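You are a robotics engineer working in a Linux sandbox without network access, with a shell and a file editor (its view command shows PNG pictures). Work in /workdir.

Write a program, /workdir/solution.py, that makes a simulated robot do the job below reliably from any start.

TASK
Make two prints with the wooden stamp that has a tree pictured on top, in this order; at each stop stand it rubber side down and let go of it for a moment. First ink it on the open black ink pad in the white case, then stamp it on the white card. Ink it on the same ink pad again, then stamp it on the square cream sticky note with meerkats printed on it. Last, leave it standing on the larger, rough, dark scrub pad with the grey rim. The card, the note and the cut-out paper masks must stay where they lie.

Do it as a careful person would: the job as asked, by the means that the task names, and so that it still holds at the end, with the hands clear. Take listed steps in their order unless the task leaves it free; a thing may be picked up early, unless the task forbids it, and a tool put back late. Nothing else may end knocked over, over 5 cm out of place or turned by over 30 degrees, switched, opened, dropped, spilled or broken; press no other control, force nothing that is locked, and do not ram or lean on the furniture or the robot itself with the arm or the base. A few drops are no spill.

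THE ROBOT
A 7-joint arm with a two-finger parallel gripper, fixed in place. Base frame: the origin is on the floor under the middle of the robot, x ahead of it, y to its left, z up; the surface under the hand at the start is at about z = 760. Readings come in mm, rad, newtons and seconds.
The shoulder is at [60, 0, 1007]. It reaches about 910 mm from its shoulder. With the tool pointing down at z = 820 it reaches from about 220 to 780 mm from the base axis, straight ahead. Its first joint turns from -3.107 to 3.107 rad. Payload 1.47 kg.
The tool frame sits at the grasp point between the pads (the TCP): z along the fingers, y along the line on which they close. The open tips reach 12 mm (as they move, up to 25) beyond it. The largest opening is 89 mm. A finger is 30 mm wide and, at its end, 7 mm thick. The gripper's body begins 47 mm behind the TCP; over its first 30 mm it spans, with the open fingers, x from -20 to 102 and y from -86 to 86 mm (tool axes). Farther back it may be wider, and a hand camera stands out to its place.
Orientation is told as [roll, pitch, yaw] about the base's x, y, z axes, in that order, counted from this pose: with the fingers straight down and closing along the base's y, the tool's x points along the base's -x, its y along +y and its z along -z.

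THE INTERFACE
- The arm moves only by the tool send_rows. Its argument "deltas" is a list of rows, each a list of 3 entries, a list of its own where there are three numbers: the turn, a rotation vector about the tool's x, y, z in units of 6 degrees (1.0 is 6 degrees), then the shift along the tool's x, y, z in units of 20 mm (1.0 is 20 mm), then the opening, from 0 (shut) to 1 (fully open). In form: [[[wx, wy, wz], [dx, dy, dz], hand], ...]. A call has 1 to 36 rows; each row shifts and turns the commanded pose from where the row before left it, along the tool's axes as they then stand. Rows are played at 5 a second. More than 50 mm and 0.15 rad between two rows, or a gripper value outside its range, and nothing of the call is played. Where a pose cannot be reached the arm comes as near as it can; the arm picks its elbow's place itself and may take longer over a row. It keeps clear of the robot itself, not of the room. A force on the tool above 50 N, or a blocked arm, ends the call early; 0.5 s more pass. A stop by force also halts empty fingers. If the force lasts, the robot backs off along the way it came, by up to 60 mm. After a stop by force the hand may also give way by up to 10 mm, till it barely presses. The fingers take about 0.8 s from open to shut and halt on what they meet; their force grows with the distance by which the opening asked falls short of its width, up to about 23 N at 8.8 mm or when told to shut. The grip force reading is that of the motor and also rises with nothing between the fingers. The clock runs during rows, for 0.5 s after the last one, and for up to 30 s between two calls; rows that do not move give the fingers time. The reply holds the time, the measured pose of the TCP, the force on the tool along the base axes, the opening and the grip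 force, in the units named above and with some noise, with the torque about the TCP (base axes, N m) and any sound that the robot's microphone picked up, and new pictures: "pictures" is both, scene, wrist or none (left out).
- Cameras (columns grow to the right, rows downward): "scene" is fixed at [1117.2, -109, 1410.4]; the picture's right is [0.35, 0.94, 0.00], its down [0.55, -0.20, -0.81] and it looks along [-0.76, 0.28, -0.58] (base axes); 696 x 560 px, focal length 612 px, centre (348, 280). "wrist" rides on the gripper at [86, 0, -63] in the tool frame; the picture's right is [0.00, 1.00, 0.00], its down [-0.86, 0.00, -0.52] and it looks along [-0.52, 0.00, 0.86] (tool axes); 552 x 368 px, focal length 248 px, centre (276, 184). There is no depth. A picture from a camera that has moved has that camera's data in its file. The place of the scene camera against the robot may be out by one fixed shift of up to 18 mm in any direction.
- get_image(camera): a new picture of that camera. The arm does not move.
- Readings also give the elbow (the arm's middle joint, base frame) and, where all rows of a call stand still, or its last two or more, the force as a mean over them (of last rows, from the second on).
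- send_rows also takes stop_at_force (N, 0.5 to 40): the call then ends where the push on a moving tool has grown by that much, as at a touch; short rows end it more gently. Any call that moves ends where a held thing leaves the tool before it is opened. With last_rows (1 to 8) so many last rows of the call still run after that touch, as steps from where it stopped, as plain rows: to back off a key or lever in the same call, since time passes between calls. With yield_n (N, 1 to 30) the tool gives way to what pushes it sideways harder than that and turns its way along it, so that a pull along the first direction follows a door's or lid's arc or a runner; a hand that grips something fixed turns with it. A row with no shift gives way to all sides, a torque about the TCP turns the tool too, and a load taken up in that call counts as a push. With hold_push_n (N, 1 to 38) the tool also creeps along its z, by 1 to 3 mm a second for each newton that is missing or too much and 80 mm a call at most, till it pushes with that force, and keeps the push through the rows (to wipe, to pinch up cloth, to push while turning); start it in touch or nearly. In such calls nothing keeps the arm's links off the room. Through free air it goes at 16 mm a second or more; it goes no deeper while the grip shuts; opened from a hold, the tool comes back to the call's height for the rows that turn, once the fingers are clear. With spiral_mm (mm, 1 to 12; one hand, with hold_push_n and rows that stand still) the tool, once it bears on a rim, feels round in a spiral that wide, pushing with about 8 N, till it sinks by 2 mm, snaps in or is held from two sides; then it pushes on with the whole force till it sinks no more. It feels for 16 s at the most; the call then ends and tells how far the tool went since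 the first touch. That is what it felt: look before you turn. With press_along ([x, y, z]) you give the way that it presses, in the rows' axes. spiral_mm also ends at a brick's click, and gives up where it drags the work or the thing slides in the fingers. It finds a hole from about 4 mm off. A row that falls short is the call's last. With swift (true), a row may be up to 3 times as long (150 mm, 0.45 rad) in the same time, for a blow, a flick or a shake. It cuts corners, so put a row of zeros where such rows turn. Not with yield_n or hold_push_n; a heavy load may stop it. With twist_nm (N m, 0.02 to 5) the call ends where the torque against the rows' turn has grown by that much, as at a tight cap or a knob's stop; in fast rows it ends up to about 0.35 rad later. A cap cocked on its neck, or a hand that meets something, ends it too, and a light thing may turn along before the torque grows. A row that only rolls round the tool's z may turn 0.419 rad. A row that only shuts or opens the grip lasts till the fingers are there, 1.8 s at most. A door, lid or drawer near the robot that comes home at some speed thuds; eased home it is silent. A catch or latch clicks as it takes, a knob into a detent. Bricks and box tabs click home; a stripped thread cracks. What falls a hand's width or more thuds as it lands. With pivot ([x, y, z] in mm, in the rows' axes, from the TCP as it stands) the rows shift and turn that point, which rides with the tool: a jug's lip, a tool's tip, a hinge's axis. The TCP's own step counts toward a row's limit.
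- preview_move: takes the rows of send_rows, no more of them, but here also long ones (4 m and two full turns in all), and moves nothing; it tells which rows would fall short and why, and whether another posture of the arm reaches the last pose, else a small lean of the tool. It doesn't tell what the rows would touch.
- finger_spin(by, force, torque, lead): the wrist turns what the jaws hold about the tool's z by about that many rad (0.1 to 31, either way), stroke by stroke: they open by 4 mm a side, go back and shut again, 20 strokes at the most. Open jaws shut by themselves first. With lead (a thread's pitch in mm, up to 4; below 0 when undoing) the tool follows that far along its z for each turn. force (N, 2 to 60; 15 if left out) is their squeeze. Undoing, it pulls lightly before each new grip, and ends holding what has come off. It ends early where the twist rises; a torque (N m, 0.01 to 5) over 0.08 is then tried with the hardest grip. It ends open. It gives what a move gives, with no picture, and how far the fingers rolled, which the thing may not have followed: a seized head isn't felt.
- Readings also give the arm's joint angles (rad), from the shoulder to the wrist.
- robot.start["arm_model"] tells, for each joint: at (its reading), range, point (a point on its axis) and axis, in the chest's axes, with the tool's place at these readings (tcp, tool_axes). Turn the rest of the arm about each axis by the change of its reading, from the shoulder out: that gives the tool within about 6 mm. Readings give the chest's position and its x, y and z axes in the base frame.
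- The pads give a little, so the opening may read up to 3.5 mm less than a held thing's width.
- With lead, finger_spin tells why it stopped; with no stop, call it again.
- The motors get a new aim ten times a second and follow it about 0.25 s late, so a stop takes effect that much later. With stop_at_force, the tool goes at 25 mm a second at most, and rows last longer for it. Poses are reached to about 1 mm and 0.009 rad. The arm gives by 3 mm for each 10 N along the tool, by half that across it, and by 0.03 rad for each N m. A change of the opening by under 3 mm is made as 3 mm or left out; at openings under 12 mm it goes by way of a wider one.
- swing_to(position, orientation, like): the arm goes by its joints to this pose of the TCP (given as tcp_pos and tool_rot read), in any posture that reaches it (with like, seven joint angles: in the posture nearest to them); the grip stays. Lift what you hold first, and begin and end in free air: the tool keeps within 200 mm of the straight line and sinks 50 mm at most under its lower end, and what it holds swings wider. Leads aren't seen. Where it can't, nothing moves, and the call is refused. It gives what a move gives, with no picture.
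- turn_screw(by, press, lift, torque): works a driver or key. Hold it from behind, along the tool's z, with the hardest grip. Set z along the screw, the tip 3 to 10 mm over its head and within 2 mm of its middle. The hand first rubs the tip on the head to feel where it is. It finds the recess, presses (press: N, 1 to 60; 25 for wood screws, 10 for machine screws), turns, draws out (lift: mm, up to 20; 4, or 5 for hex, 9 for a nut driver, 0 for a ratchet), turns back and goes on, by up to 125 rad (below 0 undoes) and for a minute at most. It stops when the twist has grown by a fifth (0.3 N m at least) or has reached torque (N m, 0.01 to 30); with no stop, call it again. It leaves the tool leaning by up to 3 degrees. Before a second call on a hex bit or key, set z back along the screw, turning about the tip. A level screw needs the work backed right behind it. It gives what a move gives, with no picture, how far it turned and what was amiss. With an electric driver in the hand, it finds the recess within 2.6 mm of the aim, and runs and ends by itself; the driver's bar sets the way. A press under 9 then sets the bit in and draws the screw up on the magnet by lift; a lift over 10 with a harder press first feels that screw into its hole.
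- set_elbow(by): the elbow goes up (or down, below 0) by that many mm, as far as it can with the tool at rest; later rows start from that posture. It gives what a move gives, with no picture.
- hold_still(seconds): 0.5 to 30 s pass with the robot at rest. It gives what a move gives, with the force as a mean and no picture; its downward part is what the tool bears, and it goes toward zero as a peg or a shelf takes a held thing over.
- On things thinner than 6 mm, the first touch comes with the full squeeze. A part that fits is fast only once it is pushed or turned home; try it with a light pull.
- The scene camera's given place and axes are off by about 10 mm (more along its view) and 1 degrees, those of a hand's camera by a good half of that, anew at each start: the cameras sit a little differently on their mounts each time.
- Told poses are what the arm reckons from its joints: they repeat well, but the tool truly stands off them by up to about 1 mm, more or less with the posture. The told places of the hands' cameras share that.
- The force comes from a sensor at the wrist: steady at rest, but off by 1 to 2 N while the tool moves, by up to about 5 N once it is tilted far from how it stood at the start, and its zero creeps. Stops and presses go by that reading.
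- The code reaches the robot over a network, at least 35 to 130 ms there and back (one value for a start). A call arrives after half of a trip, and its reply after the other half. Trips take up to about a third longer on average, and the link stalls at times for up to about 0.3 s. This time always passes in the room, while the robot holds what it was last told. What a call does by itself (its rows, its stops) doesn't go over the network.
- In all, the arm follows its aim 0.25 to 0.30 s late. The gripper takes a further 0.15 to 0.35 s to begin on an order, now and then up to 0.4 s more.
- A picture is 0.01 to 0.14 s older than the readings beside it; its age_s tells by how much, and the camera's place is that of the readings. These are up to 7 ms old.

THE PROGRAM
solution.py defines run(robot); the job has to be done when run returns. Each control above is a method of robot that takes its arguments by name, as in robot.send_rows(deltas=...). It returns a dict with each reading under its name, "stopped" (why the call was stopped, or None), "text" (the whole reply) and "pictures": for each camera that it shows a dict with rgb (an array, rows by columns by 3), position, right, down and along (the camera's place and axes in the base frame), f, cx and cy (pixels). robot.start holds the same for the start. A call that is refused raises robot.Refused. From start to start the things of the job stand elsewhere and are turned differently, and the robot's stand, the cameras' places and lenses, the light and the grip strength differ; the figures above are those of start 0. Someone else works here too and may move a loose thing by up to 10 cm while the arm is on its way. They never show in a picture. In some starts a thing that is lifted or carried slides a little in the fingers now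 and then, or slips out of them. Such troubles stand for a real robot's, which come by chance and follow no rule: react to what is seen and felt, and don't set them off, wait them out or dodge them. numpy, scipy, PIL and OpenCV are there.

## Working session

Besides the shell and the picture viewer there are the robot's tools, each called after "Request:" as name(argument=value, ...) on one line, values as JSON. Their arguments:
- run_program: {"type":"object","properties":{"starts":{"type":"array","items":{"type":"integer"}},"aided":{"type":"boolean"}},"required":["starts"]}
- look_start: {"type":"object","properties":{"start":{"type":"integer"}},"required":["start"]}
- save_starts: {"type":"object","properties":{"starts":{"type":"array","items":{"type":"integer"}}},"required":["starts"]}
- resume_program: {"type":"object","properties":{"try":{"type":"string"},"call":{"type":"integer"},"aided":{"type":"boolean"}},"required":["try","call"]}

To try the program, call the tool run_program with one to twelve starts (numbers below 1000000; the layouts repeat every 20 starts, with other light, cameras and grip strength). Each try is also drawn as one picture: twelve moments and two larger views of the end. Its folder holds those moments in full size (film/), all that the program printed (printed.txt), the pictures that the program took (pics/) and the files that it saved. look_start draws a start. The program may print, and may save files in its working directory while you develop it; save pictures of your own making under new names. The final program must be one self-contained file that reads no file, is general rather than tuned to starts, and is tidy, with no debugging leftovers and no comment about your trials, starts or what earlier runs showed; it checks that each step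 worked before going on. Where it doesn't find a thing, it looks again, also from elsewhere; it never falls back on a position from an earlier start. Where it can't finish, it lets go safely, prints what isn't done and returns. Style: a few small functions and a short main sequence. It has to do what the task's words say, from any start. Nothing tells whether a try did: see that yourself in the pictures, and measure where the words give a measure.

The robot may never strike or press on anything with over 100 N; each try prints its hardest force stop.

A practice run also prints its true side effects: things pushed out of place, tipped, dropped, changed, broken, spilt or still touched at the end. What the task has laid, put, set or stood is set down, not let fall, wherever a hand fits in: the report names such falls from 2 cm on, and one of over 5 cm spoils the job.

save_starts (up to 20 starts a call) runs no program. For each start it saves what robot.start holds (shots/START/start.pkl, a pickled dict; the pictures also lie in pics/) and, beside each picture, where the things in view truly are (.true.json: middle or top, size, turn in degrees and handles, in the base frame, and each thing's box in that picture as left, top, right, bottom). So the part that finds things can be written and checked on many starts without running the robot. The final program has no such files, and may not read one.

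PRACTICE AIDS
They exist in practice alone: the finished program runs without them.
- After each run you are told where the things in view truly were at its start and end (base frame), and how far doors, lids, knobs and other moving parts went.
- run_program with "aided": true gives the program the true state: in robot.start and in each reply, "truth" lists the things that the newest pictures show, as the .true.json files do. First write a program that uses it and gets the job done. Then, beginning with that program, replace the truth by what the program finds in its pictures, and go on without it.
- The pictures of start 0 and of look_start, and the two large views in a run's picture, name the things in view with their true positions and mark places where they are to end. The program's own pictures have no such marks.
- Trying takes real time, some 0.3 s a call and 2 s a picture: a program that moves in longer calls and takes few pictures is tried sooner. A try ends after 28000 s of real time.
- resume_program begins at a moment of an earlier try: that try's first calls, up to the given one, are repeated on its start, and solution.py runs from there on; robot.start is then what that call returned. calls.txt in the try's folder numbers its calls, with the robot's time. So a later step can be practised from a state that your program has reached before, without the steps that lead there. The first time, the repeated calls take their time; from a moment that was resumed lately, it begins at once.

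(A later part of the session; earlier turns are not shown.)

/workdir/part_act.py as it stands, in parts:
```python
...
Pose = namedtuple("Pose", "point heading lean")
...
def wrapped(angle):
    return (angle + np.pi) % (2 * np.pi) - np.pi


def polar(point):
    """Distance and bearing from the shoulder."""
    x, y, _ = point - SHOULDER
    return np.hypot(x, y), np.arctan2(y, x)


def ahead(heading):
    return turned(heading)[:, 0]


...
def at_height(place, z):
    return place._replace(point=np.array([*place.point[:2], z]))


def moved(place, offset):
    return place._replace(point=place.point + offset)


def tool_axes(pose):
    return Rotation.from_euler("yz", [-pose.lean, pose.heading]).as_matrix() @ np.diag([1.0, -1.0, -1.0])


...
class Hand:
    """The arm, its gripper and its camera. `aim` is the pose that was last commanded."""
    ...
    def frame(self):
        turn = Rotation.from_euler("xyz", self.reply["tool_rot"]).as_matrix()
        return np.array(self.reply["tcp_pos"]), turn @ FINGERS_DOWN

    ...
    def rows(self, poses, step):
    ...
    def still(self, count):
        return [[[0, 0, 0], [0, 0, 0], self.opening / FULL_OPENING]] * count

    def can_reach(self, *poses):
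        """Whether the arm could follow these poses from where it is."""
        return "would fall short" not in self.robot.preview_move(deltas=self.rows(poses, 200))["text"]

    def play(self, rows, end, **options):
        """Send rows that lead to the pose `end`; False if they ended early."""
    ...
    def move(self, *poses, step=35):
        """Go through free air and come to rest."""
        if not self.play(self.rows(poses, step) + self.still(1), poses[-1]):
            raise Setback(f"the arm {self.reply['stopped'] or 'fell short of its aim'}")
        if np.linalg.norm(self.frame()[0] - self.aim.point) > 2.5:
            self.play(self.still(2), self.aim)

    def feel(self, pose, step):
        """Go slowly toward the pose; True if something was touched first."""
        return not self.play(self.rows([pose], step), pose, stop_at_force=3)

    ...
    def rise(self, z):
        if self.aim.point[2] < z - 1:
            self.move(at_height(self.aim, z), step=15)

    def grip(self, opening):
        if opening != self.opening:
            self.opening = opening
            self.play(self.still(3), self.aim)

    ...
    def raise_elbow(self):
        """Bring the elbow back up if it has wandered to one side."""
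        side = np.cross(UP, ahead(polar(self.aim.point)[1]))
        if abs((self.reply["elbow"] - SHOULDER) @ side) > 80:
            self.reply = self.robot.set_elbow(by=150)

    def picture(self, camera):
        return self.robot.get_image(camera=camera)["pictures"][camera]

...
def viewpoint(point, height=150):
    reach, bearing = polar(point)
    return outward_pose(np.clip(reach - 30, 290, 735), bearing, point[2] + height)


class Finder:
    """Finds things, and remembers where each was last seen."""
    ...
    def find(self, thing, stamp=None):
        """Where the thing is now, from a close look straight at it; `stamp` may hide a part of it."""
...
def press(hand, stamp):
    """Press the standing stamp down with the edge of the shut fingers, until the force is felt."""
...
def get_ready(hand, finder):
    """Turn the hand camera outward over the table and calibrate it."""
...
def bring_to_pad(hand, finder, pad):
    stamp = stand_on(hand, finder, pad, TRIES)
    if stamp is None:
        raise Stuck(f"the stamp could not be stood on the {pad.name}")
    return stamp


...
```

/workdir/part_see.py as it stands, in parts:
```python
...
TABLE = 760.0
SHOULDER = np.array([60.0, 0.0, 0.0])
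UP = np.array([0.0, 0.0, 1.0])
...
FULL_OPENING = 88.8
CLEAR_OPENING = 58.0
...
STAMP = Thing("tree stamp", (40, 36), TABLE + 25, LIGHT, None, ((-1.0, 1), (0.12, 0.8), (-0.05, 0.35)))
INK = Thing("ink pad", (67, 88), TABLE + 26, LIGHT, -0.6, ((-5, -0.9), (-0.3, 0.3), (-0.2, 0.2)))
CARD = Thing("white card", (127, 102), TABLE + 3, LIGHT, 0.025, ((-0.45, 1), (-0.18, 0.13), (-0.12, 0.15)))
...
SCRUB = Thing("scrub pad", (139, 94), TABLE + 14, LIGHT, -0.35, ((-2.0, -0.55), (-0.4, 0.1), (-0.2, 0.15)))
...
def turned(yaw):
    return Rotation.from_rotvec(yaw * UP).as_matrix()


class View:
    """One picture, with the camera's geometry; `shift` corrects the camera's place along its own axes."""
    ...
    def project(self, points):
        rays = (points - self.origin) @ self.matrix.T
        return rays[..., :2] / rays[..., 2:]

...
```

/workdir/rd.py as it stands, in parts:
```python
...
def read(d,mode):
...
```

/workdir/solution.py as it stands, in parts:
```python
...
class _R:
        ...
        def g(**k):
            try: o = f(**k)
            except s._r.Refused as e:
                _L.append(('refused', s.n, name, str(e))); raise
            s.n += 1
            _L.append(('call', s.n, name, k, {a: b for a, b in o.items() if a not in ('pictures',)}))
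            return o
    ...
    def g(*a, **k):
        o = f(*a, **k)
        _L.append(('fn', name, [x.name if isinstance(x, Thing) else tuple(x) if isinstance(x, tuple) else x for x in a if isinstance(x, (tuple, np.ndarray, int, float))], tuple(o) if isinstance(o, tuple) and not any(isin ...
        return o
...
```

View /workdir/v/a.png

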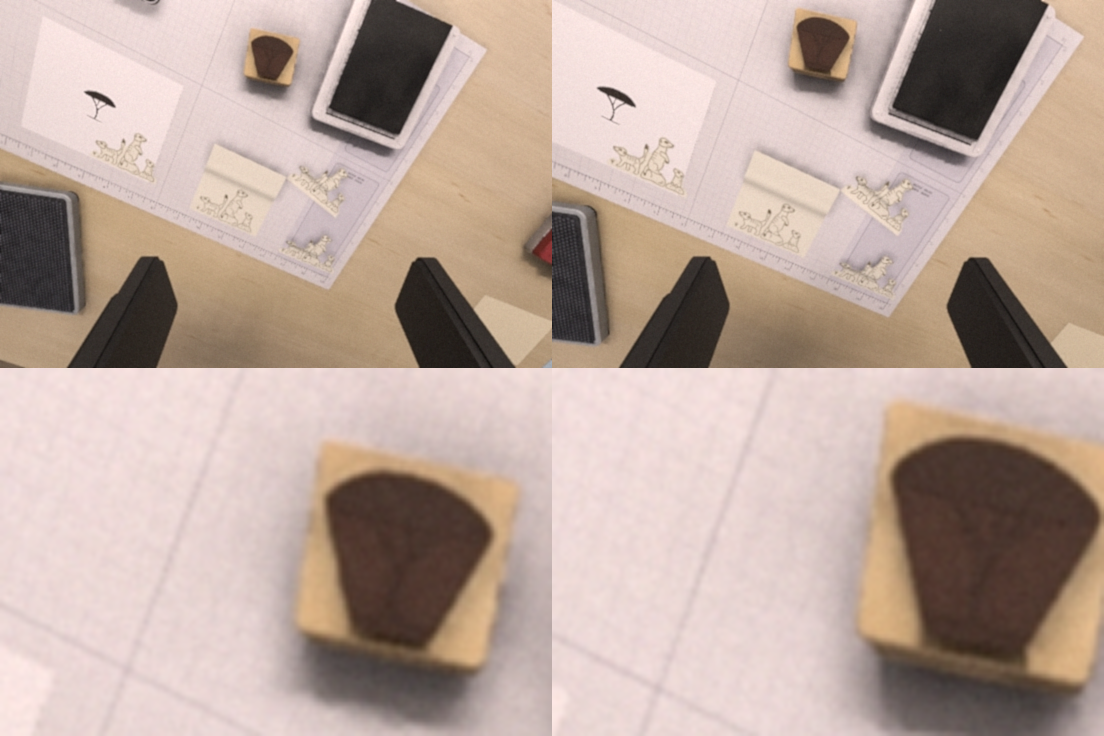

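```bash
cd /workdir && cat > part_exp.py <<'E'

import pickle as _pk
def run(robot):
    hand = Hand(robot); finder = Finder(hand); get_ready(hand, finder)
    rng = np.random.default_rng(int(abs(robot.start["tcp_pos"][0]) * 10))
    T = {t["name"]: t for t in robot.start["truth"]}
    data = []
    def truth():
        for t in hand.reply.get("truth", []): T[t["name"]] = t
        return T["wooden tree stamp"]
    def snap(R):
        k = np.argmax(abs(R[2])); v = R[:, k] * np.sign(R[2, k]); ax = np.cross(v, UP)
        return Rotation.from_rotvec(ax / (np.linalg.norm(ax) + 1e-9) * np.arccos(min(1, v[2]))).as_matrix() @ R
    def shots(R, where):
        hand.grip(FULL_OPENING)
        c = np.array(truth()["centre"])
        for off, h in ((80, 150), (20, 150), (20, 110)):
            p = c + off * ahead(rng.uniform(0, 6.3)); p[2] = STAMP.top
            pose = viewpoint(p, h)
            hand.rise(TABLE + 110); hand.play(hand.rows([pose], 35) + hand.still(3), pose); hand.raise_elbow()
            r = robot.get_image(camera="wrist")
            for t in r.get("truth", []): T[t["name"]] = t
            data.append(dict(pic=r["pictures"]["wrist"], shift=hand.shift, frame=hand.frame(), R=R, truth=T["wooden tree stamp"], near=p, where=where, things=dict(T)))
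        r = robot.get_image(camera="scene")
        data.append(dict(pic=r["pictures"]["scene"], scene=True, R=R, truth=T["wooden tree stamp"], where=where, things=dict(T)))
        print(where, np.round(R[:, 2], 2), {k: v for k, v in T["wooden tree stamp"].items() if k not in ("name", "box", "size")})
    def rp(c, heading, lean):
        return Pose(c - 21 * tool_axes(Pose(c, heading, lean))[:, 2], heading, lean)
    def carry_to(R, heading, lean, spot, heading2, lean2):
        c = np.array(T["wooden tree stamp"]["centre"]); g = rp(c, heading, lean); p = rp(spot + 10 * UP, heading2, lean2)
        way = [moved(g, 50 * UP), g, at_height(g, TABLE + 110), at_height(p, TABLE + 110), p]
        if not hand.can_reach(*way): print("no reach", np.degrees([wrapped(heading - polar(c)[1]), lean, wrapped(heading2 - polar(spot)[1]), lean2]).round()); return None
        hand.grip(CLEAR_OPENING); hand.move(moved(g, 50 * UP)); hand.move(moved(g, 28 * UP))
        if hand.feel(g, 8): print("touch on pick", hand.aim.point - g.point)
        hand.grip(0); w = hand.reply["gripper_width"]
        hand.rise(TABLE + 110); hand.move(at_height(p, TABLE + 110), step=25); hand.move(moved(p, 22 * UP))
        t = hand.feel(p, 2); tr = truth(); print("  w", w, "touch", t, round(hand.aim.point[2] - p.point[2], 1), hand.reply["ft_force"], tr["tilt"], tr["foot_top_z"], hand.reply["joint angles"])
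        hand.grip(CLEAR_OPENING); hand.rise(TABLE + 110); truth()
        return snap(tool_axes(p) @ tool_axes(g).T @ R)
    def headings(R):
        hs = []
        for k in (0, 1):
            if abs(R[2, k]) < 0.5: hs += [np.arctan2(R[1, k], R[0, k]) + s * np.pi / 2 for s in (1, -1)]
        b = polar(np.array(T["wooden tree stamp"]["centre"]))[1]
        return sorted(hs, key=lambda h: abs(wrapped(h - b)))
    try:
        s = T["wooden tree stamp"]; R = turned(np.radians(s["yaw"])); home = np.array([*s["centre"][:2], TABLE])
        hb = polar(home)[1]
        for n in range(4):
            hs = headings(R)
            if abs(R[2, 2]) < 0.5:
                u = np.arctan2(R[1, 2], R[0, 2]); hs = [u + np.pi] if n == 1 else [u]
            for h in hs:
                R2 = carry_to(R, h, np.radians(-20), home, hb + rng.uniform(-0.6, 0.6), np.radians(55))
                if R2 is not None: break
            R = R2; shots(R, "table")
    finally:
        _pk.dump(data, open("data.pkl", "wb"))
E
cat part_see.py part_act.py part_exp.py > solution.py
```

```text
(no output)
```

Request:
run_program(starts=[16], aided=true)

```text
start 16: the program ran to its end; ended at 132 s after 83 calls; force stops 0; side effects: none; picture: runs/018_start16/film.png
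truly, at the start (base frame, mm): wooden tree stamp middle [496.0, 99.0, 772.0], turned -84.0 degrees; black ink pad middle [693.0, 238.0, 777.0], turned -84.0 degrees; white stamped card middle [559.0, 455.0, 763.0], its own corners [[508.0, 519.0, 763.0], [508.0, 392.0, 763.0], [610.0, 392.0, 763.0], [610.0, 519.0, 763.0]], 100% lying open; stamped sticky note middle [538.0, 307.0, 765.0], its own corners [[500.0, 345.0, 763.0], [501.0, 269.0, 763.0], [576.0, 269.0, 768.0], [575.0, 345.0, 768.0]], 100% lying open; stamp scrub pad middle [272.0, 376.0, 767.0], turned -81.0 degrees
truly, at the end (base frame, mm): wooden tree stamp middle [493.0, 99.0, 772.0], turned -93.0 degrees; black ink pad middle [693.0, 238.0, 777.0], turned -84.0 degrees; white stamped card middle [559.0, 455.0, 763.0], its own corners [[508.0, 519.0, 763.0], [508.0, 392.0, 763.0], [610.0, 392.0, 763.0], [610.0, 519.0, 763.0]], 100% lying open; stamped sticky note middle [538.0, 307.0, 765.0], its own corners [[500.0, 345.0, 763.0], [501.0, 269.0, 763.0], [576.0, 269.0, 768.0], [575.0, 345.0, 768.0]], 100% lying open; stamp scrub pad middle [272.0, 376.0, 767.0], turned -81.0 degrees; curled spare mask middle [510.0, 205.0, 764.0], its own corners [[495.0, 239.0, 763.0], [496.0, 171.0, 763.0], [534.0, 193.0, 767.0], [537.0, 204.0, 767.0]], 100% lying open; curled spare mask middle [581.0, 231.0, 764.0], its own corners [[574.0, 268.0, 764.0], [558.0, 203.0, 764.0], [603.0, 214.0, 766.0], [608.0, 224.0, 766.0]], 100% lying open; cream card middle [515.0, -60.0, 760.0], its own corners [[475.0, -10.0, 760.0], [481.0, -114.0, 760.0], [555.0, -111.0, 760.0], [549.0, -6.0, 760.0]], 100% lying open; lid of the red ink pad middle [647.0, -50.0, 777.0], turned to -0.0 degrees (shut 0.0, open 170.0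); red ink pad middle [650.0, -50.0, 767.0], turned -90.0 degrees; ink pad lid middle [693.0, 238.0, 767.0], turned -84.0 degrees; blue card middle [510.0, -200.0, 760.0], its own corners [[477.0, -145.0, 760.0], [469.0, -250.0, 760.0], [543.0, -255.0, 760.0], [551.0, -150.0, 760.0]], 100% lying open; grid paper pad middle [617.0, 379.0, 761.0], turned -90.0 degrees; flat meerkat mask middle [524.0, 419.0, 764.0], its own corners [[510.0, 453.0, 764.0], [510.0, 385.0, 763.0], [549.0, 407.0, 764.0], [551.0, 418.0, 764.0]], 100% lying open
truly, parts that move: lid of the red ink pad turns from 0 (shut) to 170 (open) degrees: -0 at the start, -0 to -0 on the way, -0 at the end; lid of the blue ink pad turns from 0 (shut) to 170 (open) degrees: -0 at the start, -0 to -0 on the way, -0 at the end
  w 40.3 touch True 9.1 [0.7, -0.5, -0.1] 75 [759.0, 800.0] [2.072, -0.995, -2.121, 2.857, -0.017, -0.984, -1.07]
table [-0.89 -0.47  0.  ] {'centre': [492.0, 97.0, 778.0], 'yaw': -62.0, 'tilt': 90, 'foot_top_z': [760.0, 796.0]}
  w 40.3 touch True 6.6 [0.8, -0.2, -0.2] 165 [760.0, 793.0] [0.361, 0.126, -0.161, 2.69, 2.99, 0.635, -3.06]
table [-0. -0. -1.] {'centre': [498.0, 101.0, 772.0], 'yaw': -73.0, 'tilt': 180, 'foot_top_z': [760.0, 785.0]}
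  w 40.3 touch True 9.7 [0.8, -0.3, -0.4] 105 [760.0, 801.0] [0.609, 0.628, -0.384, 2.841, -0.072, -1.25, 0.244]
table [ 0.98  0.22 -0.  ] {'centre': [491.0, 98.0, 778.0], 'yaw': -77.0, 'tilt': 90, 'foot_top_z': [760.0, 796.0]}
  w 40.3 touch True 7.8 [0.7, -0.4, 0.0] 15 [759.0, 793.0] [-1.541, -1.11, 2.035, 2.854, -0.082, -0.965, 1.241]
table [ 0. -0.  1.] {'centre': [493.0, 99.0, 772.0], 'yaw': -93.0, 'tilt': 0, 'foot_top_z': [760.0, 785.0]}
```

View /workdir/runs/018_start16/film.png

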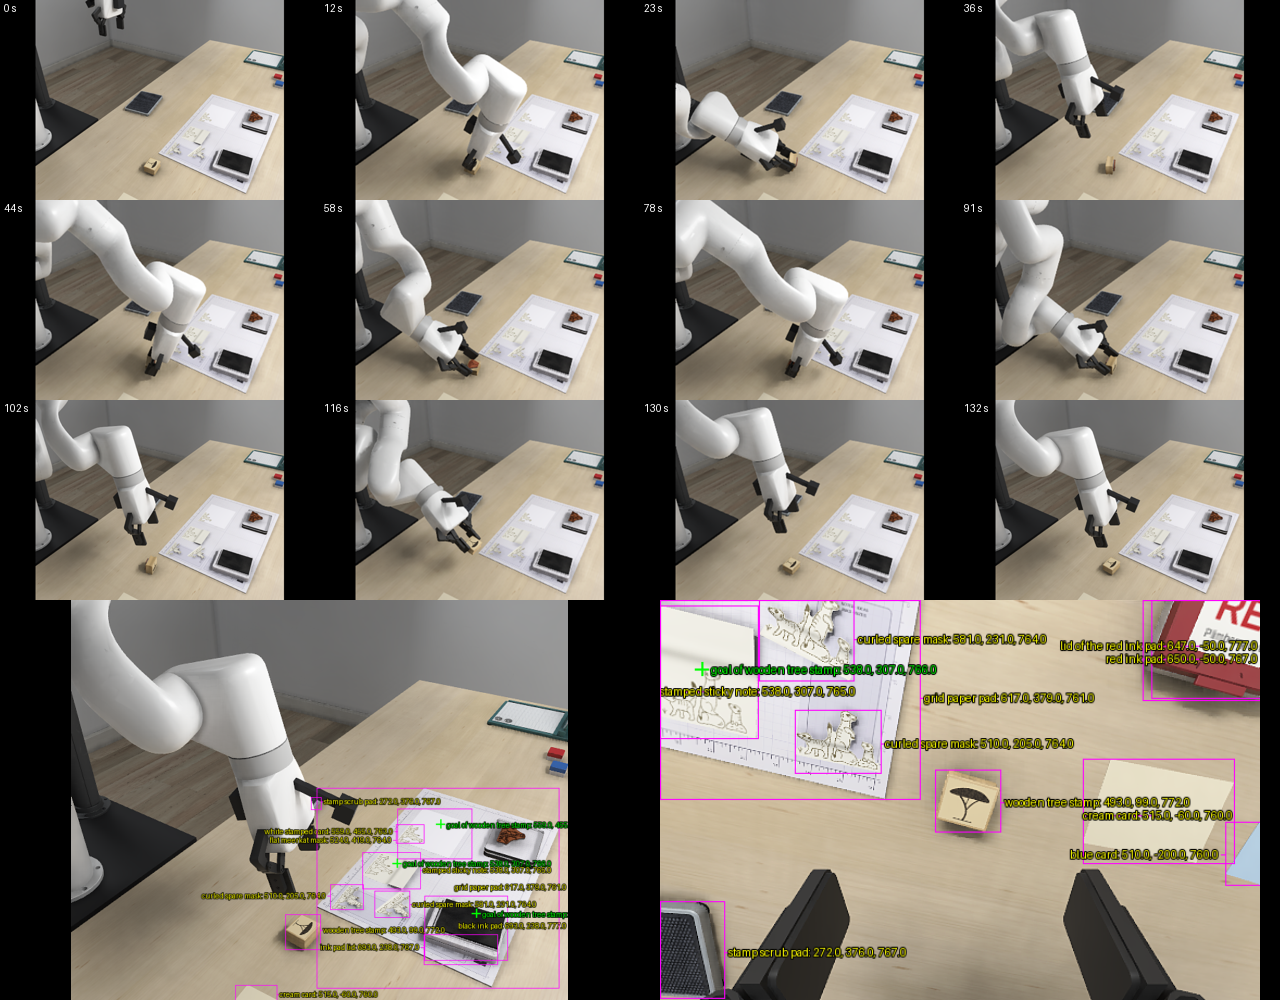

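```bash
cd /workdir && cat > tipview.py <<'E'
import sys,pickle,numpy as np,cv2
import part_see as S
def load(runs):
    D=[]
    for r in runs:
        for d in pickle.load(open(r+'/data.pkl','rb')): d['run']=r; D.append(d)
    return D
if __name__=='__main__':
    T=[]
    for d in load(sys.argv[1:]):
        if d.get('scene'): continue
        v=S.View(d['pic'],d['shift']); u=v.project(np.array(d['truth']['centre']))
        im=np.asarray(d['pic']['rgb'])[...,::-1]
        a=cv2.getRectSubPix(np.ascontiguousarray(im),(96,96),tuple(map(float,u)))
        y=cv2.getRectSubPix(np.ascontiguousarray(v.layers[...,1]),(96,96),tuple(map(float,u)))
        y=np.repeat(np.clip(y*300,0,255).astype(np.uint8)[...,None],3,2)
        T.append(cv2.resize(np.hstack([a,y]),None,fx=2,fy=2,interpolation=cv2.INTER_CUBIC))
    while len(T)%3: T.append(T[-1]*0)
    cv2.imwrite('v/b.png',np.vstack([np.hstack(T[i:i+3]) for i in range(0,len(T),3)]))
E
python3 tipview.py runs/018_start16; python3 - <<'E'
import pickle
E
```

```text
(no output)
```

View /workdir/v/b.png

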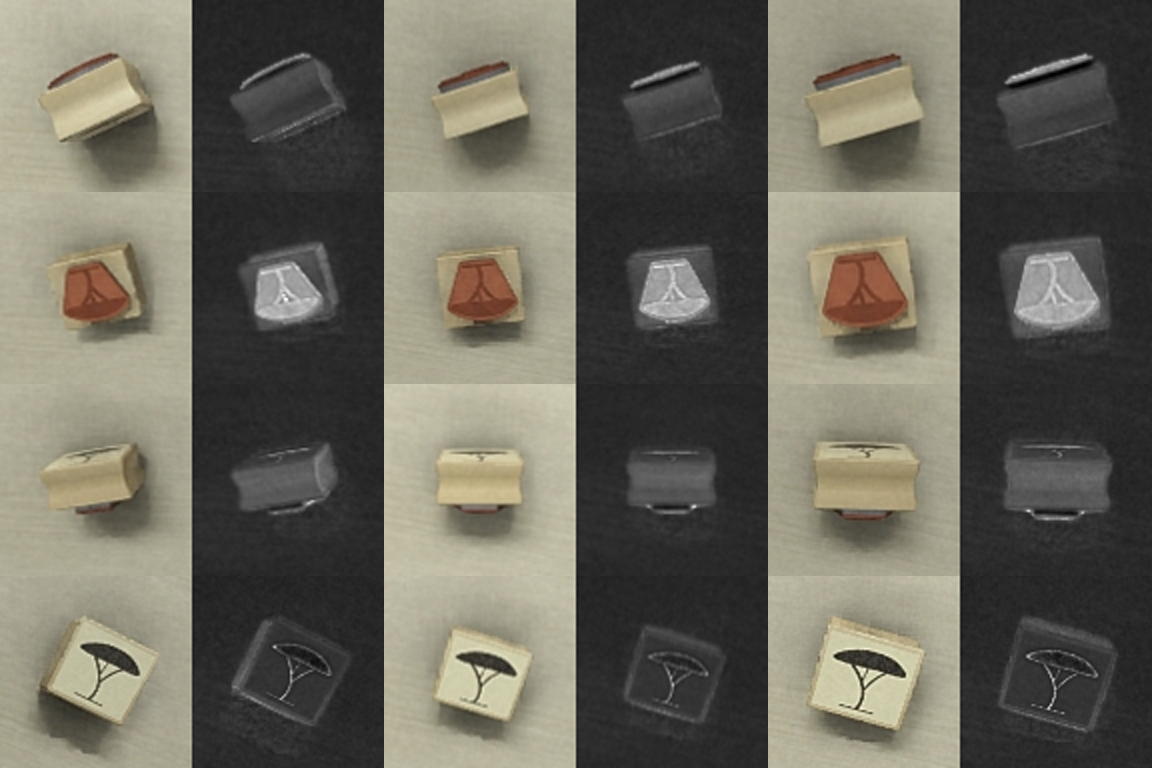

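```bash
cd /workdir && python3 - <<'E'
s=open('part_exp.py').read()
i=s.index('    try:\n        s = T["wooden tree stamp"]')
s=s[:i]+'''    def relocate(R, spot):
        b = polar(spot)[1]
        for lean in (15, 24, 0):
            for h in headings(R):
                R2 = carry_to(R, h, np.radians(lean), spot, b + rng.uniform(-0.9, 0.9), np.radians(lean))
                if R2 is not None: return R2
    try:
        s = T["wooden tree stamp"]; home = np.array([*s["centre"][:2], TABLE]); hb = polar(home)[1]
        home = SHOULDER + np.clip(polar(home)[0], 400, 520) * ahead(hb) + TABLE * UP
        if rng.random() < 0.7:
            press(hand, bring_to_pad(hand, finder, INK)); truth()
        hand.picture("scene"); R = turned(np.radians(truth()["yaw"]))
        R = relocate(R, home)
        ink, card, scrub = finder.find(INK).point, finder.find(CARD).point, finder.find(SCRUB).point
        mat = ink + 0.4 * (card - ink); mat = mat + 25 * ahead(polar(mat)[1]); mat[2] = 763
        for n in range(3):
            hs = headings(R)
            if n == 0: hs = hs[:2][::rng.choice([1, -1])]
            if abs(R[2, 2]) < 0.5: hs = [np.arctan2(R[1, 2], R[0, 2]) + np.pi]
            if n == 2: hs = [h for h in hs if abs(ahead(h) @ R[:, axis]) > 0.7]
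            for h in hs:
                R2 = carry_to(R, h, np.radians(-20), home, hb + rng.choice([-1, 1]) * rng.uniform(0.5, 1.2), np.radians(55))
                if R2 is not None: break
            if n == 0: axis = 0 if abs(ahead(h) @ R[:, 0]) < 0.7 else 1
            R = R2; shots(R, "table")
            R = relocate(R, mat); shots(R, "mat")
            w = rng.choice(["ink", "scrub"])
            R = relocate(R, ink if w == "ink" else scrub); shots(R, w)
            if n < 2: R = relocate(R, home)
    finally:
        _pk.dump(data, open("data.pkl", "wb"))
'''
s=s.replace('''; tr = truth(); print("  w", w, "touch", t, round(hand.aim.point[2] - p.point[2], 1), hand.reply["ft_force"], tr["tilt"], tr["foot_top_z"], hand.reply["joint angles"])''','''; tr = truth(); log.append((w, t, round(hand.aim.point[2] - p.point[2], 1), tr["tilt"], hand.reply["joint angles"], hand.reply["elbow"], np.degrees([wrapped(heading2 - polar(spot)[1]), lean2]).round()))''')
s=s.replace("    data = []\n","    data = []; log = []\n").replace('''        print(where, np.round(R[:, 2], 2), {k: v for k, v in T["wooden tree stamp"].items() if k not in ("name", "box", "size")})\n''','''        log.append((where, np.round(R[2], 1), T["wooden tree stamp"]["tilt"]))\n''')
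s=s.replace('print("no reach", np.degrees','log.append(("no reach", np.degrees').replace('lean2]).round()); return None','lean2]).round())); return None')
s=s.replace('''        _pk.dump(data, open("data.pkl", "wb"))''','''        _pk.dump(data, open("data.pkl", "wb")); open("notes.txt", "w").write("\\n".join(map(str, log)))''')
s=s.replace('''hand.picture("scene"); R = turned''','''hand.play(hand.still(1), hand.aim); R = turned''')
open('part_exp.py','w').write(s)
E
cat part_see.py part_act.py part_exp.py > solution.py; python3 -c "import solution"
```

```text
(no output)
```

Request:
run_program(starts=[5,42,14,8,13,27], aided=true)

```text
start 5: the program ran to its end; ended at 441 s after 285 calls; force stops 0; side effects: tree stamp tipped; picture: runs/019_start5/film.png
truly, at the start (base frame, mm): wooden tree stamp middle [340.0, -138.0, 772.0], turned 145.0 degrees; black ink pad middle [743.0, 188.0, 777.0], turned -84.0 degrees; white stamped card middle [609.0, 406.0, 763.0], its own corners [[558.0, 469.0, 763.0], [558.0, 342.0, 763.0], [660.0, 342.0, 763.0], [660.0, 469.0, 763.0]], 100% lying open; stamped sticky note middle [588.0, 257.0, 765.0], its own corners [[550.0, 295.0, 763.0], [550.0, 219.0, 763.0], [626.0, 220.0, 768.0], [625.0, 296.0, 768.0]], 100% lying open; stamp scrub pad middle [438.0, 334.0, 767.0], turned 85.0 degrees; curled spare mask middle [560.0, 155.0, 764.0], its own corners [[545.0, 189.0, 763.0], [546.0, 121.0, 763.0], [584.0, 143.0, 767.0], [587.0, 154.0, 767.0]], 100% lying open; flat meerkat mask middle [574.0, 369.0, 764.0], its own corners [[559.0, 403.0, 764.0], [559.0, 335.0, 763.0], [598.0, 357.0, 764.0], [601.0, 368.0, 764.0]], 100% lying open; curled spare mask middle [631.0, 181.0, 764.0], its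 own corners [[624.0, 218.0, 764.0], [608.0, 153.0, 764.0], [653.0, 164.0, 766.0], [658.0, 174.0, 766.0]], 100% lying open
truly, at the end (base frame, mm): wooden tree stamp middle [441.0, 335.0, 795.0], turned -99.0 degrees; black ink pad middle [744.0, 189.0, 777.0], turned -84.0 degrees; white stamped card middle [609.0, 406.0, 763.0], its own corners [[558.0, 469.0, 763.0], [558.0, 342.0, 763.0], [660.0, 342.0, 763.0], [660.0, 469.0, 763.0]], 100% lying open; stamped sticky note middle [588.0, 257.0, 765.0], its own corners [[550.0, 295.0, 763.0], [551.0, 219.0, 763.0], [626.0, 220.0, 768.0], [625.0, 296.0, 768.0]], 100% lying open; stamp scrub pad middle [438.0, 334.0, 767.0], turned 86.0 degrees; flat meerkat mask middle [574.0, 369.0, 764.0], its own corners [[559.0, 403.0, 764.0], [559.0, 335.0, 763.0], [598.0, 357.0, 764.0], [601.0, 368.0, 764.0]], 100% lying open; curled spare mask middle [560.0, 155.0, 764.0], its own corners [[545.0, 189.0, 763.0], [546.0, 121.0, 763.0], [584.0, 143.0, 767.0], [587.0, 154.0, 767.0]], 100% lying open; curled spare mask middle [631.0, 181.0, 764.0], its own corners [[624.0, 218.0, 764.0], [608.0, 153.0, 764.0], [653.0, 164.0, 766.0], [658.0, 174.0, 766.0]], 100% lying open; grid paper pad middle [667.0, 329.0, 761.0], turned -90.0 degrees; ink pad lid middle [743.0, 188.0, 767.0], turned -84.0 degrees; meerkat stamp middle [741.0, 444.0, 783.0], turned -87.0 degrees; large acrylic block middle [748.0, 439.0, 771.0], turned -86.0 degrees
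truly, parts that move: lid of the red ink pad turns from 0 (shut) to 170 (open) degrees: -0 at the start, -0 to -0 on the way, -0 at the end; lid of the blue ink pad turns from 0 (shut) to 170 (open) degrees: -0 at the start, -0 to -0 on the way, -0 at the end; lid of the green ink pad turns from 0 (shut) to 170 (open) degrees: -0 at the start, -0 to -0 on the way, -0 at the end

start 42: the program crashed; ended at 226 s after 145 calls; force stops 0; side effects: tree stamp tipped; picture: runs/019_start42/film.png
truly, at the start (base frame, mm): wooden tree stamp middle [361.0, 148.0, 772.0], turned -77.0 degrees; black ink pad middle [743.0, 238.0, 777.0], turned -84.0 degrees; white stamped card middle [609.0, 455.0, 763.0], its own corners [[558.0, 519.0, 763.0], [558.0, 392.0, 763.0], [660.0, 392.0, 763.0], [660.0, 519.0, 763.0]], 100% lying open; stamped sticky note middle [588.0, 307.0, 765.0], its own corners [[550.0, 345.0, 763.0], [551.0, 269.0, 763.0], [626.0, 269.0, 768.0], [625.0, 345.0, 768.0]], 100% lying open; stamp scrub pad middle [428.0, 483.0, 767.0], turned 17.0 degrees
truly, at the end (base frame, mm): wooden tree stamp middle [421.0, 150.0, 774.0], turned -47.0 degrees; black ink pad middle [743.0, 237.0, 777.0], turned -84.0 degrees; white stamped card middle [609.0, 455.0, 763.0], its own corners [[558.0, 519.0, 763.0], [558.0, 392.0, 763.0], [660.0, 392.0, 763.0], [660.0, 519.0, 763.0]], 100% lying open; stamped sticky note middle [588.0, 307.0, 765.0], its own corners [[550.0, 345.0, 763.0], [551.0, 269.0, 763.0], [626.0, 269.0, 768.0], [625.0, 345.0, 768.0]], 100% lying open; stamp scrub pad middle [428.0, 483.0, 767.0], turned 17.0 degrees; curled spare mask middle [560.0, 205.0, 764.0], its own corners [[545.0, 239.0, 763.0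], [546.0, 171.0, 763.0], [584.0, 193.0, 767.0], [587.0, 204.0, 767.0]], 100% lying open; curled spare mask middle [631.0, 231.0, 764.0], its own corners [[624.0, 268.0, 764.0], [609.0, 203.0, 764.0], [653.0, 214.0, 766.0], [658.0, 224.0, 766.0]], 100% lying open; cream card middle [565.0, -60.0, 760.0], its own corners [[525.0, -10.0, 760.0], [531.0, -114.0, 760.0], [605.0, -111.0, 760.0], [599.0, -6.0, 760.0]], 100% lying open; flat meerkat mask middle [574.0, 419.0, 764.0], its own corners [[560.0, 453.0, 764.0], [560.0, 385.0, 763.0], [599.0, 407.0, 764.0], [601.0, 418.0, 764.0]], 100% lying open; grid paper pad middle [667.0, 379.0, 761.0], turned -90.0 degrees; ink pad lid middle [743.0, 238.0, 767.0], turned -84.0 degrees
truly, parts that move: lid of the red ink pad turns from 0 (shut) to 170 (open) degrees: -0 at the start, -0 to -0 on the way, -0 at the end
Traceback (most recent call last):
  File "solution.py", line 794, in run
    R2 = carry_to(R, h, np.radians(-20), home, hb + rng.choice([-1, 1]) * rng.uniform(0.5, 1.2), np.radians(55))
  File "solution.py", line 763, in carry_to
    hand.rise(TABLE + 110); hand.move(at_height(p, TABLE + 110), step=25); hand.move(moved(p, 22 * UP))
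    ~~~~~~~~~^^^^^^^^^^^^^
  File "solution.py", line 353, in rise
    self.move(at_height(self.aim, z), step=15)
    ~~~~~~~~~^^^^^^^^^^^^^^^^^^^^^^^^^^^^^^^^^
  File "solution.py", line 331, in move
    raise Setback(f"the arm {self.reply['stopped'] or 'fell short of its aim'}")
<run_path>.Setback: the arm stopped in row 6: the held thing left the tool; the commanded pose is now the measured one

start 14: the program ran to its end; ended at 415 s after 272 calls; force stops 0; side effects: tree stamp tipped; picture: runs/019_start14/film.png
truly, at the start (base frame, mm): wooden tree stamp middle [559.0, 111.0, 772.0], turned 3.0 degrees; black ink pad middle [693.0, 288.0, 777.0], turned -84.0 degrees; white stamped card middle [559.0, 505.0, 763.0], its own corners [[508.0, 569.0, 763.0], [508.0, 442.0, 763.0], [610.0, 442.0, 763.0], [610.0, 569.0, 763.0]], 100% lying open; stamped sticky note middle [538.0, 357.0, 765.0], its own corners [[500.0, 395.0, 763.0], [501.0, 319.0, 763.0], [576.0, 319.0, 768.0], [575.0, 395.0, 768.0]], 100% lying open; stamp scrub pad middle [342.0, 526.0, 767.0], turned -14.0 degrees; flat meerkat mask middle [524.0, 469.0, 764.0], its own corners [[510.0, 503.0, 764.0], [510.0, 435.0, 763.0], [549.0, 457.0, 764.0], [551.0, 468.0, 764.0]], 100% lying open; curled spare mask middle [510.0, 255.0, 764.0], its own corners [[495.0, 289.0, 763.0], [496.0, 221.0, 763.0], [534.0, 243.0, 767.0], [537.0, 254.0, 767.0]], 100% lying open; grid paper pad middle [617.0, 429.0, 761.0], turned -90.0 degrees; curled spare mask middle [581.0, 281.0, 764.0], its own corners [[574.0, 318.0, 764.0], [558.0, 253.0, 764.0], [603.0, 264.0, 766.0], [608.0, 274.0, 766.0]], 100% lying open
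truly, at the end (base frame, mm): wooden tree stamp middle [343.0, 524.0, 795.0], turned -127.0 degrees; black ink pad middle [693.0, 289.0, 777.0], turned -84.0 degrees; white stamped card middle [559.0, 505.0, 763.0], its own corners [[508.0, 569.0, 763.0], [508.0, 442.0, 763.0], [610.0, 442.0, 763.0], [610.0, 569.0, 763.0]], 100% lying open; stamped sticky note middle [538.0, 357.0, 765.0], its own corners [[500.0, 395.0, 763.0], [501.0, 319.0, 763.0], [576.0, 319.0, 768.0], [575.0, 395.0, 768.0]], 100% lying open; stamp scrub pad middle [342.0, 526.0, 767.0], turned -14.0 degrees; flat meerkat mask middle [524.0, 469.0, 764.0], its own corners [[510.0, 503.0, 764.0], [510.0, 435.0, 763.0], [549.0, 457.0, 764.0], [551.0, 468.0, 764.0]], 100% lying open; curled spare mask middle [510.0, 255.0, 764.0], its own corners [[495.0, 289.0, 763.0], [496.0, 221.0, 763.0], [534.0, 243.0, 767.0], [537.0, 254.0, 767.0]], 100% lying open; grid paper pad middle [617.0, 429.0, 761.0], turned -90.0 degrees; curled spare mask middle [581.0, 281.0, 764.0], its own corners [[574.0, 318.0, 764.0], [559.0, 253.0, 764.0], [603.0, 264.0, 766.0], [608.0, 274.0, 766.0]], 100% lying open; meerkat stamp middle [692.0, 544.0, 783.0], turned -87.0 degrees; large acrylic block middle [698.0, 539.0, 771.0], turned -86.0 degrees; ink pad lid middle [693.0, 289.0, 767.0], turned -84.0 degrees
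truly, parts that move: lid of the red ink pad turns from 0 (shut) to 170 (open) degrees: -0 at the start, -0 to -0 on the way, -0 at the end; lid of the blue ink pad turns from 0 (shut) to 170 (open) degrees: -0 at the start, -0 to -0 on the way, -0 at the end

start 8: the program ran to its end; ended at 373 s after 233 calls; force stops 0; side effects: tree stamp tipped; picture: runs/019_start8/film.png
truly, at the start (base frame, mm): wooden tree stamp middle [431.0, 168.0, 772.0], turned 151.0 degrees; black ink pad middle [693.0, 238.0, 777.0], turned -84.0 degrees; white stamped card middle [559.0, 455.0, 763.0], its own corners [[508.0, 519.0, 763.0], [508.0, 392.0, 763.0], [610.0, 392.0, 763.0], [610.0, 519.0, 763.0]], 100% lying open; stamped sticky note middle [538.0, 307.0, 765.0], its own corners [[500.0, 345.0, 763.0], [501.0, 269.0, 763.0], [576.0, 269.0, 768.0], [575.0, 345.0, 768.0]], 100% lying open; stamp scrub pad middle [369.0, 487.0, 767.0], turned 34.0 degrees; flat meerkat mask middle [524.0, 419.0, 764.0], its own corners [[510.0, 453.0, 764.0], [510.0, 385.0, 763.0], [549.0, 407.0, 764.0], [551.0, 418.0, 764.0]], 100% lying open; curled spare mask middle [510.0, 205.0, 764.0], its own corners [[495.0, 239.0, 763.0], [496.0, 171.0, 763.0], [534.0, 193.0, 767.0], [537.0, 204.0, 767.0]], 100% lying open
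truly, at the end (base frame, mm): wooden tree stamp middle [698.0, 239.0, 806.0], turned -150.0 degrees; black ink pad middle [693.0, 238.0, 777.0], turned -84.0 degrees; white stamped card middle [559.0, 455.0, 763.0], its own corners [[508.0, 519.0, 763.0], [508.0, 392.0, 763.0], [610.0, 392.0, 763.0], [610.0, 519.0, 763.0]], 100% lying open; stamped sticky note middle [538.0, 307.0, 765.0], its own corners [[500.0, 345.0, 763.0], [501.0, 269.0, 763.0], [576.0, 269.0, 768.0], [575.0, 345.0, 768.0]], 100% lying open; stamp scrub pad middle [369.0, 487.0, 767.0], turned 34.0 degrees; ink pad lid middle [693.0, 238.0, 767.0], turned -84.0 degrees; curled spare mask middle [581.0, 231.0, 764.0], its own corners [[574.0, 268.0, 764.0], [558.0, 203.0, 764.0], [603.0, 214.0, 766.0], [608.0, 224.0, 766.0]], 100% lying open; grid paper pad middle [617.0, 379.0, 761.0], turned -90.0 degrees; curled spare mask middle [510.0, 205.0, 764.0], its own corners [[495.0, 239.0, 763.0], [496.0, 171.0, 763.0], [534.0, 193.0, 767.0], [537.0, 204.0, 767.0]], 100% lying open; birthday cling stamp middle [875.0, 170.0, 762.0], turned -88.0 degrees; flat meerkat mask middle [524.0, 419.0, 764.0], its own corners [[510.0, 453.0, 764.0], [510.0, 385.0, 763.0], [549.0, 407.0, 764.0], [551.0, 418.0, 764.0]], 100% lying open; meerkat stamp middle [692.0, 494.0, 783.0], turned -87.0 degrees; large acrylic block middle [698.0, 489.0, 771.0], turned -86.0 degrees; lid of the red ink pad middle [647.0, -50.0, 777.0], turned to -0.0 degrees (shut 0.0, open 170.0); red ink pad middle [650.0, -50.0, 767.0], turned -90.0 degrees; cream card middle [515.0, -60.0, 760.0], its own corners [[475.0, -10.0, 760.0], [481.0, -114.0, 760.0], [555.0, -111.0, 760.0], [549.0, -6.0, 760.0]], 100% lying open
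truly, parts that move: lid of the red ink pad turns from 0 (shut) to 170 (open) degrees: -0 at the start, -0 to -0 on the way, -0 at the end; lid of the blue ink pad turns from 0 (shut) to 170 (open) degrees: -0 at the start, -0 to -0 on the way, -0 at the end

start 13: the program ran to its end; ended at 355 s after 229 calls; force stops 0; side effects: tree stamp tipped; picture: runs/019_start13/film.png
truly, at the start (base frame, mm): wooden tree stamp middle [352.0, 126.0, 772.0], turned 160.0 degrees; black ink pad middle [743.0, 238.0, 777.0], turned -84.0 degrees; white stamped card middle [609.0, 455.0, 763.0], its own corners [[558.0, 519.0, 763.0], [558.0, 392.0, 763.0], [660.0, 392.0, 763.0], [660.0, 519.0, 763.0]], 100% lying open; stamped sticky note middle [588.0, 307.0, 765.0], its own corners [[550.0, 345.0, 763.0], [551.0, 269.0, 763.0], [626.0, 269.0, 768.0], [625.0, 345.0, 768.0]], 100% lying open; stamp scrub pad middle [321.0, 258.0, 767.0], turned -35.0 degrees; cream card middle [565.0, -60.0, 760.0], its own corners [[525.0, -10.0, 760.0], [531.0, -114.0, 760.0], [605.0, -111.0, 760.0], [599.0, -6.0, 760.0]], 100% lying open; blue card middle [560.0, -200.0, 760.0], its own corners [[527.0, -145.0, 760.0], [519.0, -250.0, 760.0], [593.0, -255.0, 760.0], [601.0, -150.0, 760.0]], 100% lying open; lid of the red ink pad middle [697.0, -50.0, 777.0], turned to -0.0 degrees (shut 0.0, open 170.0); lid of the blue ink pad middle [697.0, -200.0, 777.0], turned to -0.0 degrees (shut 0.0, open 170.0); pink card middle [565.0, -345.0, 760.0], its own corners [[526.0, -294.0, 760.0], [530.0, -399.0, 760.0], [604.0, -396.0, 760.0], [600.0, -291.0, 760.0]], 100% lying open; red ink pad middle [700.0, -50.0, 767.0], turned -90.0 degrees; blue ink pad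 middle [700.0, -200.0, 767.0], turned -90.0 degrees; lid of the green ink pad middle [697.0, -350.0, 777.0], turned to -0.0 degrees (shut 0.0, open 170.0); green ink pad middle [700.0, -350.0, 767.0], turned -90.0 degrees; curled spare mask middle [560.0, 205.0, 764.0], its own corners [[545.0, 239.0, 763.0], [546.0, 171.0, 763.0], [584.0, 193.0, 767.0], [587.0, 204.0, 767.0]], 100% lying open
truly, at the end (base frame, mm): wooden tree stamp middle [749.0, 238.0, 804.0], turned -117.0 degrees; black ink pad middle [743.0, 238.0, 777.0], turned -84.0 degrees; white stamped card middle [609.0, 455.0, 763.0], its own corners [[558.0, 519.0, 763.0], [558.0, 392.0, 763.0], [660.0, 392.0, 763.0], [660.0, 519.0, 763.0]], 100% lying open; stamped sticky note middle [588.0, 307.0, 765.0], its own corners [[550.0, 345.0, 763.0], [551.0, 269.0, 763.0], [626.0, 269.0, 768.0], [625.0, 345.0, 768.0]], 100% lying open; stamp scrub pad middle [321.0, 258.0, 767.0], turned -35.0 degrees; ink pad lid middle [743.0, 238.0, 767.0], turned -84.0 degrees; curled spare mask middle [631.0, 231.0, 764.0], its own corners [[624.0, 268.0, 764.0], [609.0, 203.0, 764.0], [653.0, 214.0, 766.0], [658.0, 224.0, 766.0]], 100% lying open; grid paper pad middle [667.0, 379.0, 761.0], turned -90.0 degrees; curled spare mask middle [560.0, 205.0, 764.0], its own corners [[545.0, 239.0, 763.0], [546.0, 171.0, 763.0], [584.0, 193.0, 767.0], [587.0, 204.0, 767.0]], 100% lying open; star cling stamp middle [926.0, 265.0, 762.0], turned -100.0 degrees; birthday cling stamp middle [925.0, 170.0, 762.0], turned -88.0 degrees; grass cling stamp middle [926.0, 340.0, 762.0], turned -84.0 degrees; flat meerkat mask middle [574.0, 419.0, 764.0], its own corners [[560.0, 453.0, 764.0], [560.0, 385.0, 763.0], [599.0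, 407.0, 764.0], [601.0, 418.0, 764.0]], 100% lying open; meerkat stamp middle [742.0, 494.0, 783.0], turned -87.0 degrees; large acrylic block middle [748.0, 489.0, 771.0], turned -86.0 degrees; lid of the red ink pad middle [697.0, -50.0, 777.0], turned to -0.0 degrees (shut 0.0, open 170.0)
truly, parts that move: lid of the red ink pad turns from 0 (shut) to 170 (open) degrees: -0 at the start, -0 to -0 on the way, -0 at the end; lid of the blue ink pad turns from 0 (shut) to 170 (open) degrees: -0 at the start, -0 to -0 on the way, -0 at the end; lid of the green ink pad turns from 0 (shut) to 170 (open) degrees: -0 at the start, -0 to -0 on the way, -0 at the end

start 27: the program ran to its end; ended at 415 s after 267 calls; force stops 0; side effects: tree stamp tipped; picture: runs/019_start27/film.png
truly, at the start (base frame, mm): wooden tree stamp middle [408.0, 126.0, 772.0], turned 59.0 degrees; black ink pad middle [693.0, 238.0, 777.0], turned -84.0 degrees; white stamped card middle [559.0, 455.0, 763.0], its own corners [[508.0, 519.0, 763.0], [508.0, 392.0, 763.0], [610.0, 392.0, 763.0], [610.0, 519.0, 763.0]], 100% lying open; stamped sticky note middle [538.0, 307.0, 765.0], its own corners [[500.0, 345.0, 763.0], [501.0, 269.0, 763.0], [576.0, 269.0, 768.0], [575.0, 345.0, 768.0]], 100% lying open; stamp scrub pad middle [321.0, 367.0, 767.0], turned -61.0 degrees
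truly, at the end (base frame, mm): wooden tree stamp middle [699.0, 241.0, 804.0], turned -92.0 degrees; black ink pad middle [693.0, 239.0, 777.0], turned -84.0 degrees; white stamped card middle [559.0, 455.0, 763.0], its own corners [[508.0, 519.0, 763.0], [508.0, 392.0, 763.0], [610.0, 392.0, 763.0], [610.0, 519.0, 763.0]], 100% lying open; stamped sticky note middle [538.0, 307.0, 765.0], its own corners [[500.0, 345.0, 763.0], [501.0, 269.0, 763.0], [576.0, 269.0, 768.0], [575.0, 345.0, 768.0]], 100% lying open; stamp scrub pad middle [321.0, 367.0, 767.0], turned -61.0 degrees; ink pad lid middle [694.0, 239.0, 767.0], turned -84.0 degrees; curled spare mask middle [581.0, 231.0, 764.0], its own corners [[574.0, 268.0, 764.0], [559.0, 203.0, 764.0], [603.0, 214.0, 766.0], [608.0, 224.0, 766.0]], 100% lying open; curled spare mask middle [510.0, 205.0, 764.0], its own corners [[495.0, 239.0, 763.0], [496.0, 171.0, 763.0], [534.0, 193.0, 767.0], [537.0, 204.0, 767.0]], 100% lying open; grid paper pad middle [617.0, 379.0, 761.0], turned -90.0 degrees; flat meerkat mask middle [524.0, 419.0, 764.0], its own corners [[510.0, 453.0, 764.0], [510.0, 385.0, 763.0], [549.0, 407.0, 764.0], [551.0, 418.0, 764.0]], 100% lying open; meerkat stamp middle [692.0, 494.0, 783.0], turned -87.0 degrees; large acrylic block middle [698.0, 489.0, 771.0], turned -86.0 degrees; lid of the red ink pad middle [647.0, -50.0, 777.0], turned to -0.0 degrees (shut 0.0, open 170.0); red ink pad middle [650.0, -50.0, 767.0], turned -90.0 degrees; wooden sun stamp middle [825.0, -20.0, 772.0], turned -86.0 degrees; cream card middle [515.0, -60.0, 760.0], its own corners [[475.0, -10.0, 760.0], [481.0, -114.0, 760.0], [555.0, -111.0, 760.0], [549.0, -6.0, 760.0]], 100% lying open
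truly, parts that move: lid of the red ink pad turns from 0 (shut) to 170 (open) degrees: -0 at the start, -0 to -0 on the way, -0 at the end; lid of the blue ink pad turns from 0 (shut) to 170 (open) degrees: -0 at the start, -0 to -0 on the way, -0 at the end
```

```bash
cd /workdir && for s in 5 42 14 8 13 27; do echo == $s; grep -E "55\.|table|no reach" runs/019_start$s/notes.txt | sed 's/np.float64//g; s/array//g' | cut -c1-170; done; python3 - <<'E'
import tipview,numpy as np,cv2,part_see as S
D=[d for d in tipview.load([f'runs/019_start{s}' for s in (5,42,14,8,13,27)]) if not d.get('scene')]
print(len(D))
T=[]
for d in D[1::3]:
    v=S.View(d['pic'],d['shift']); u=v.project(np.array(d['truth']['centre']))
    im=np.asarray(d['pic']['rgb'])[...,::-1]
    T.append(cv2.resize(cv2.getRectSubPix(np.ascontiguousarray(im),(80,80),tuple(map(float,u))),(140,140),interpolation=cv2.INTER_CUBIC))
while len(T)%9: T.append(T[-1]*0)
cv2.imwrite('v/b.png',np.vstack([np.hstack(T[i:i+9]) for i in range(0,len(T),9)]))
E
```

```text
== 5
(40.5, True, (8.7), 76, [-0.597, 0.106, 0.482, 2.744, -1.934, 0.866, 2.777], [138.1, -23.0, 1293.1], ([-38.,  55.]))
('table', ([-0., -1.,  0.]), 90)
(40.5, True, (7.7), 165, [-1.969, -0.466, 1.923, 2.649, -1.443, 0.501, 2.721], [162.9, 117.2, 1261.0], ([-49.,  55.]))
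('table', ([-0., -0., -1.]), 180)
(35.5, True, (13.5), 105, [0.733, -1.103, -2.0, 2.77, -0.62, 0.063, -1.208], [-110.1, -217.0, 1120.2], ([49., 55.]))
('table', ([ 1.,  0., -0.]), 90)
== 42
(40.4, True, (8.9), 75, [1.689, -1.023, -1.89, 2.745, 0.002, 0.14, -1.731], [139.9, -251.1, 1145.9], ([54., 55.]))
('table', ([-0.,  1.,  0.]), 90)
== 14
(40.3, True, (8.0), 75, [-0.272, 0.37, 0.227, 2.34, 1.723, 0.735, -2.621], [211.0, -29.9, 1261.9], ([44., 55.]))
('table', ([-0., -1.,  0.]), 90)
(44.7, True, (14.1), 146, [-0.248, 0.337, 0.22, 2.367, 1.794, 0.71, -2.627], [204.1, -24.9, 1267.3], ([41., 55.]))
('table', ([-0., -0., -1.]), 180)
(35.7, True, (12.7), 105, [0.632, 0.49, -0.051, 2.119, -1.246, 1.019, 2.501], [210.2, 107.4, 1241.1], ([-66.,  55.]))
('table', ([ 1., -0., -0.]), 90)
== 8
(40.6, True, (9.4), 75, [0.08, 0.129, 0.667, 2.73, -1.96, 0.878, 2.754], [136.1, 39.1, 1292.1], ([-37.,  55.]))
('table', ([ 0., -1.,  0.]), 90)
(40.6, True, (6.4), 165, [0.798, 0.271, -0.792, 2.62, 1.682, 1.084, -2.716], [166.1, 55.1, 1279.0], ([50., 55.]))
('table', ([ 0., -0., -1.]), 180)
(35.5, True, (12.5), 105, [0.131, 0.26, 0.735, 2.583, -1.578, 1.098, 2.695], [168.0, 49.9, 1280.0], ([-54.,  55.]))
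('table', ([-1., -0., -0.]), 90)
== 13
(35.7, True, (9.7), 75, [1.936, -0.618, -2.004, 2.527, 0.749, 0.6, -2.377], [171.0, -157.8, 1232.9], ([67., 55.]))
('table', ([-1., -0.,  0.]), 90)
(35.7, True, (8.4), 164, [-1.047, -0.606, 1.899, 2.621, -1.052, 0.454, 2.519], [12.1, 182.1, 1238.1], ([-57.,  55.]))
('table', ([-0., -0., -1.]), 180)
(40.5, True, (9.7), 105, [0.599, 0.11, 0.175, 2.717, -1.834, 0.859, 2.759], [124.0, 54.9, 1293.1], ([-41.,  55.]))
('table', ([ 0., -1., -0.]), 90)
== 27
(35.5, True, (11.2), 75, [0.037, 0.19, 0.726, 2.662, -1.677, 1.005, 2.709], [153.1, 38.0, 1287.1], ([-48.,  55.]))
('table', ([ 1., -0.,  0.]), 90)
(35.5, True, (7.6), 165, [0.101, 0.094, 0.559, 2.772, -2.051, 0.848, 2.8], [129.0, 34.9, 1294.1], ([-33.,  55.]))
('table', ([ 0.,  0., -1.]), 180)
(40.3, True, (10.8), 105, [-0.531, 0.22, 1.206, 2.765, -1.974, 0.997, 2.71], [155.9, 0.9, 1289.0], ([-36.,  55.]))
('table', ([ 0., -1., -0.]), 90)
144
```

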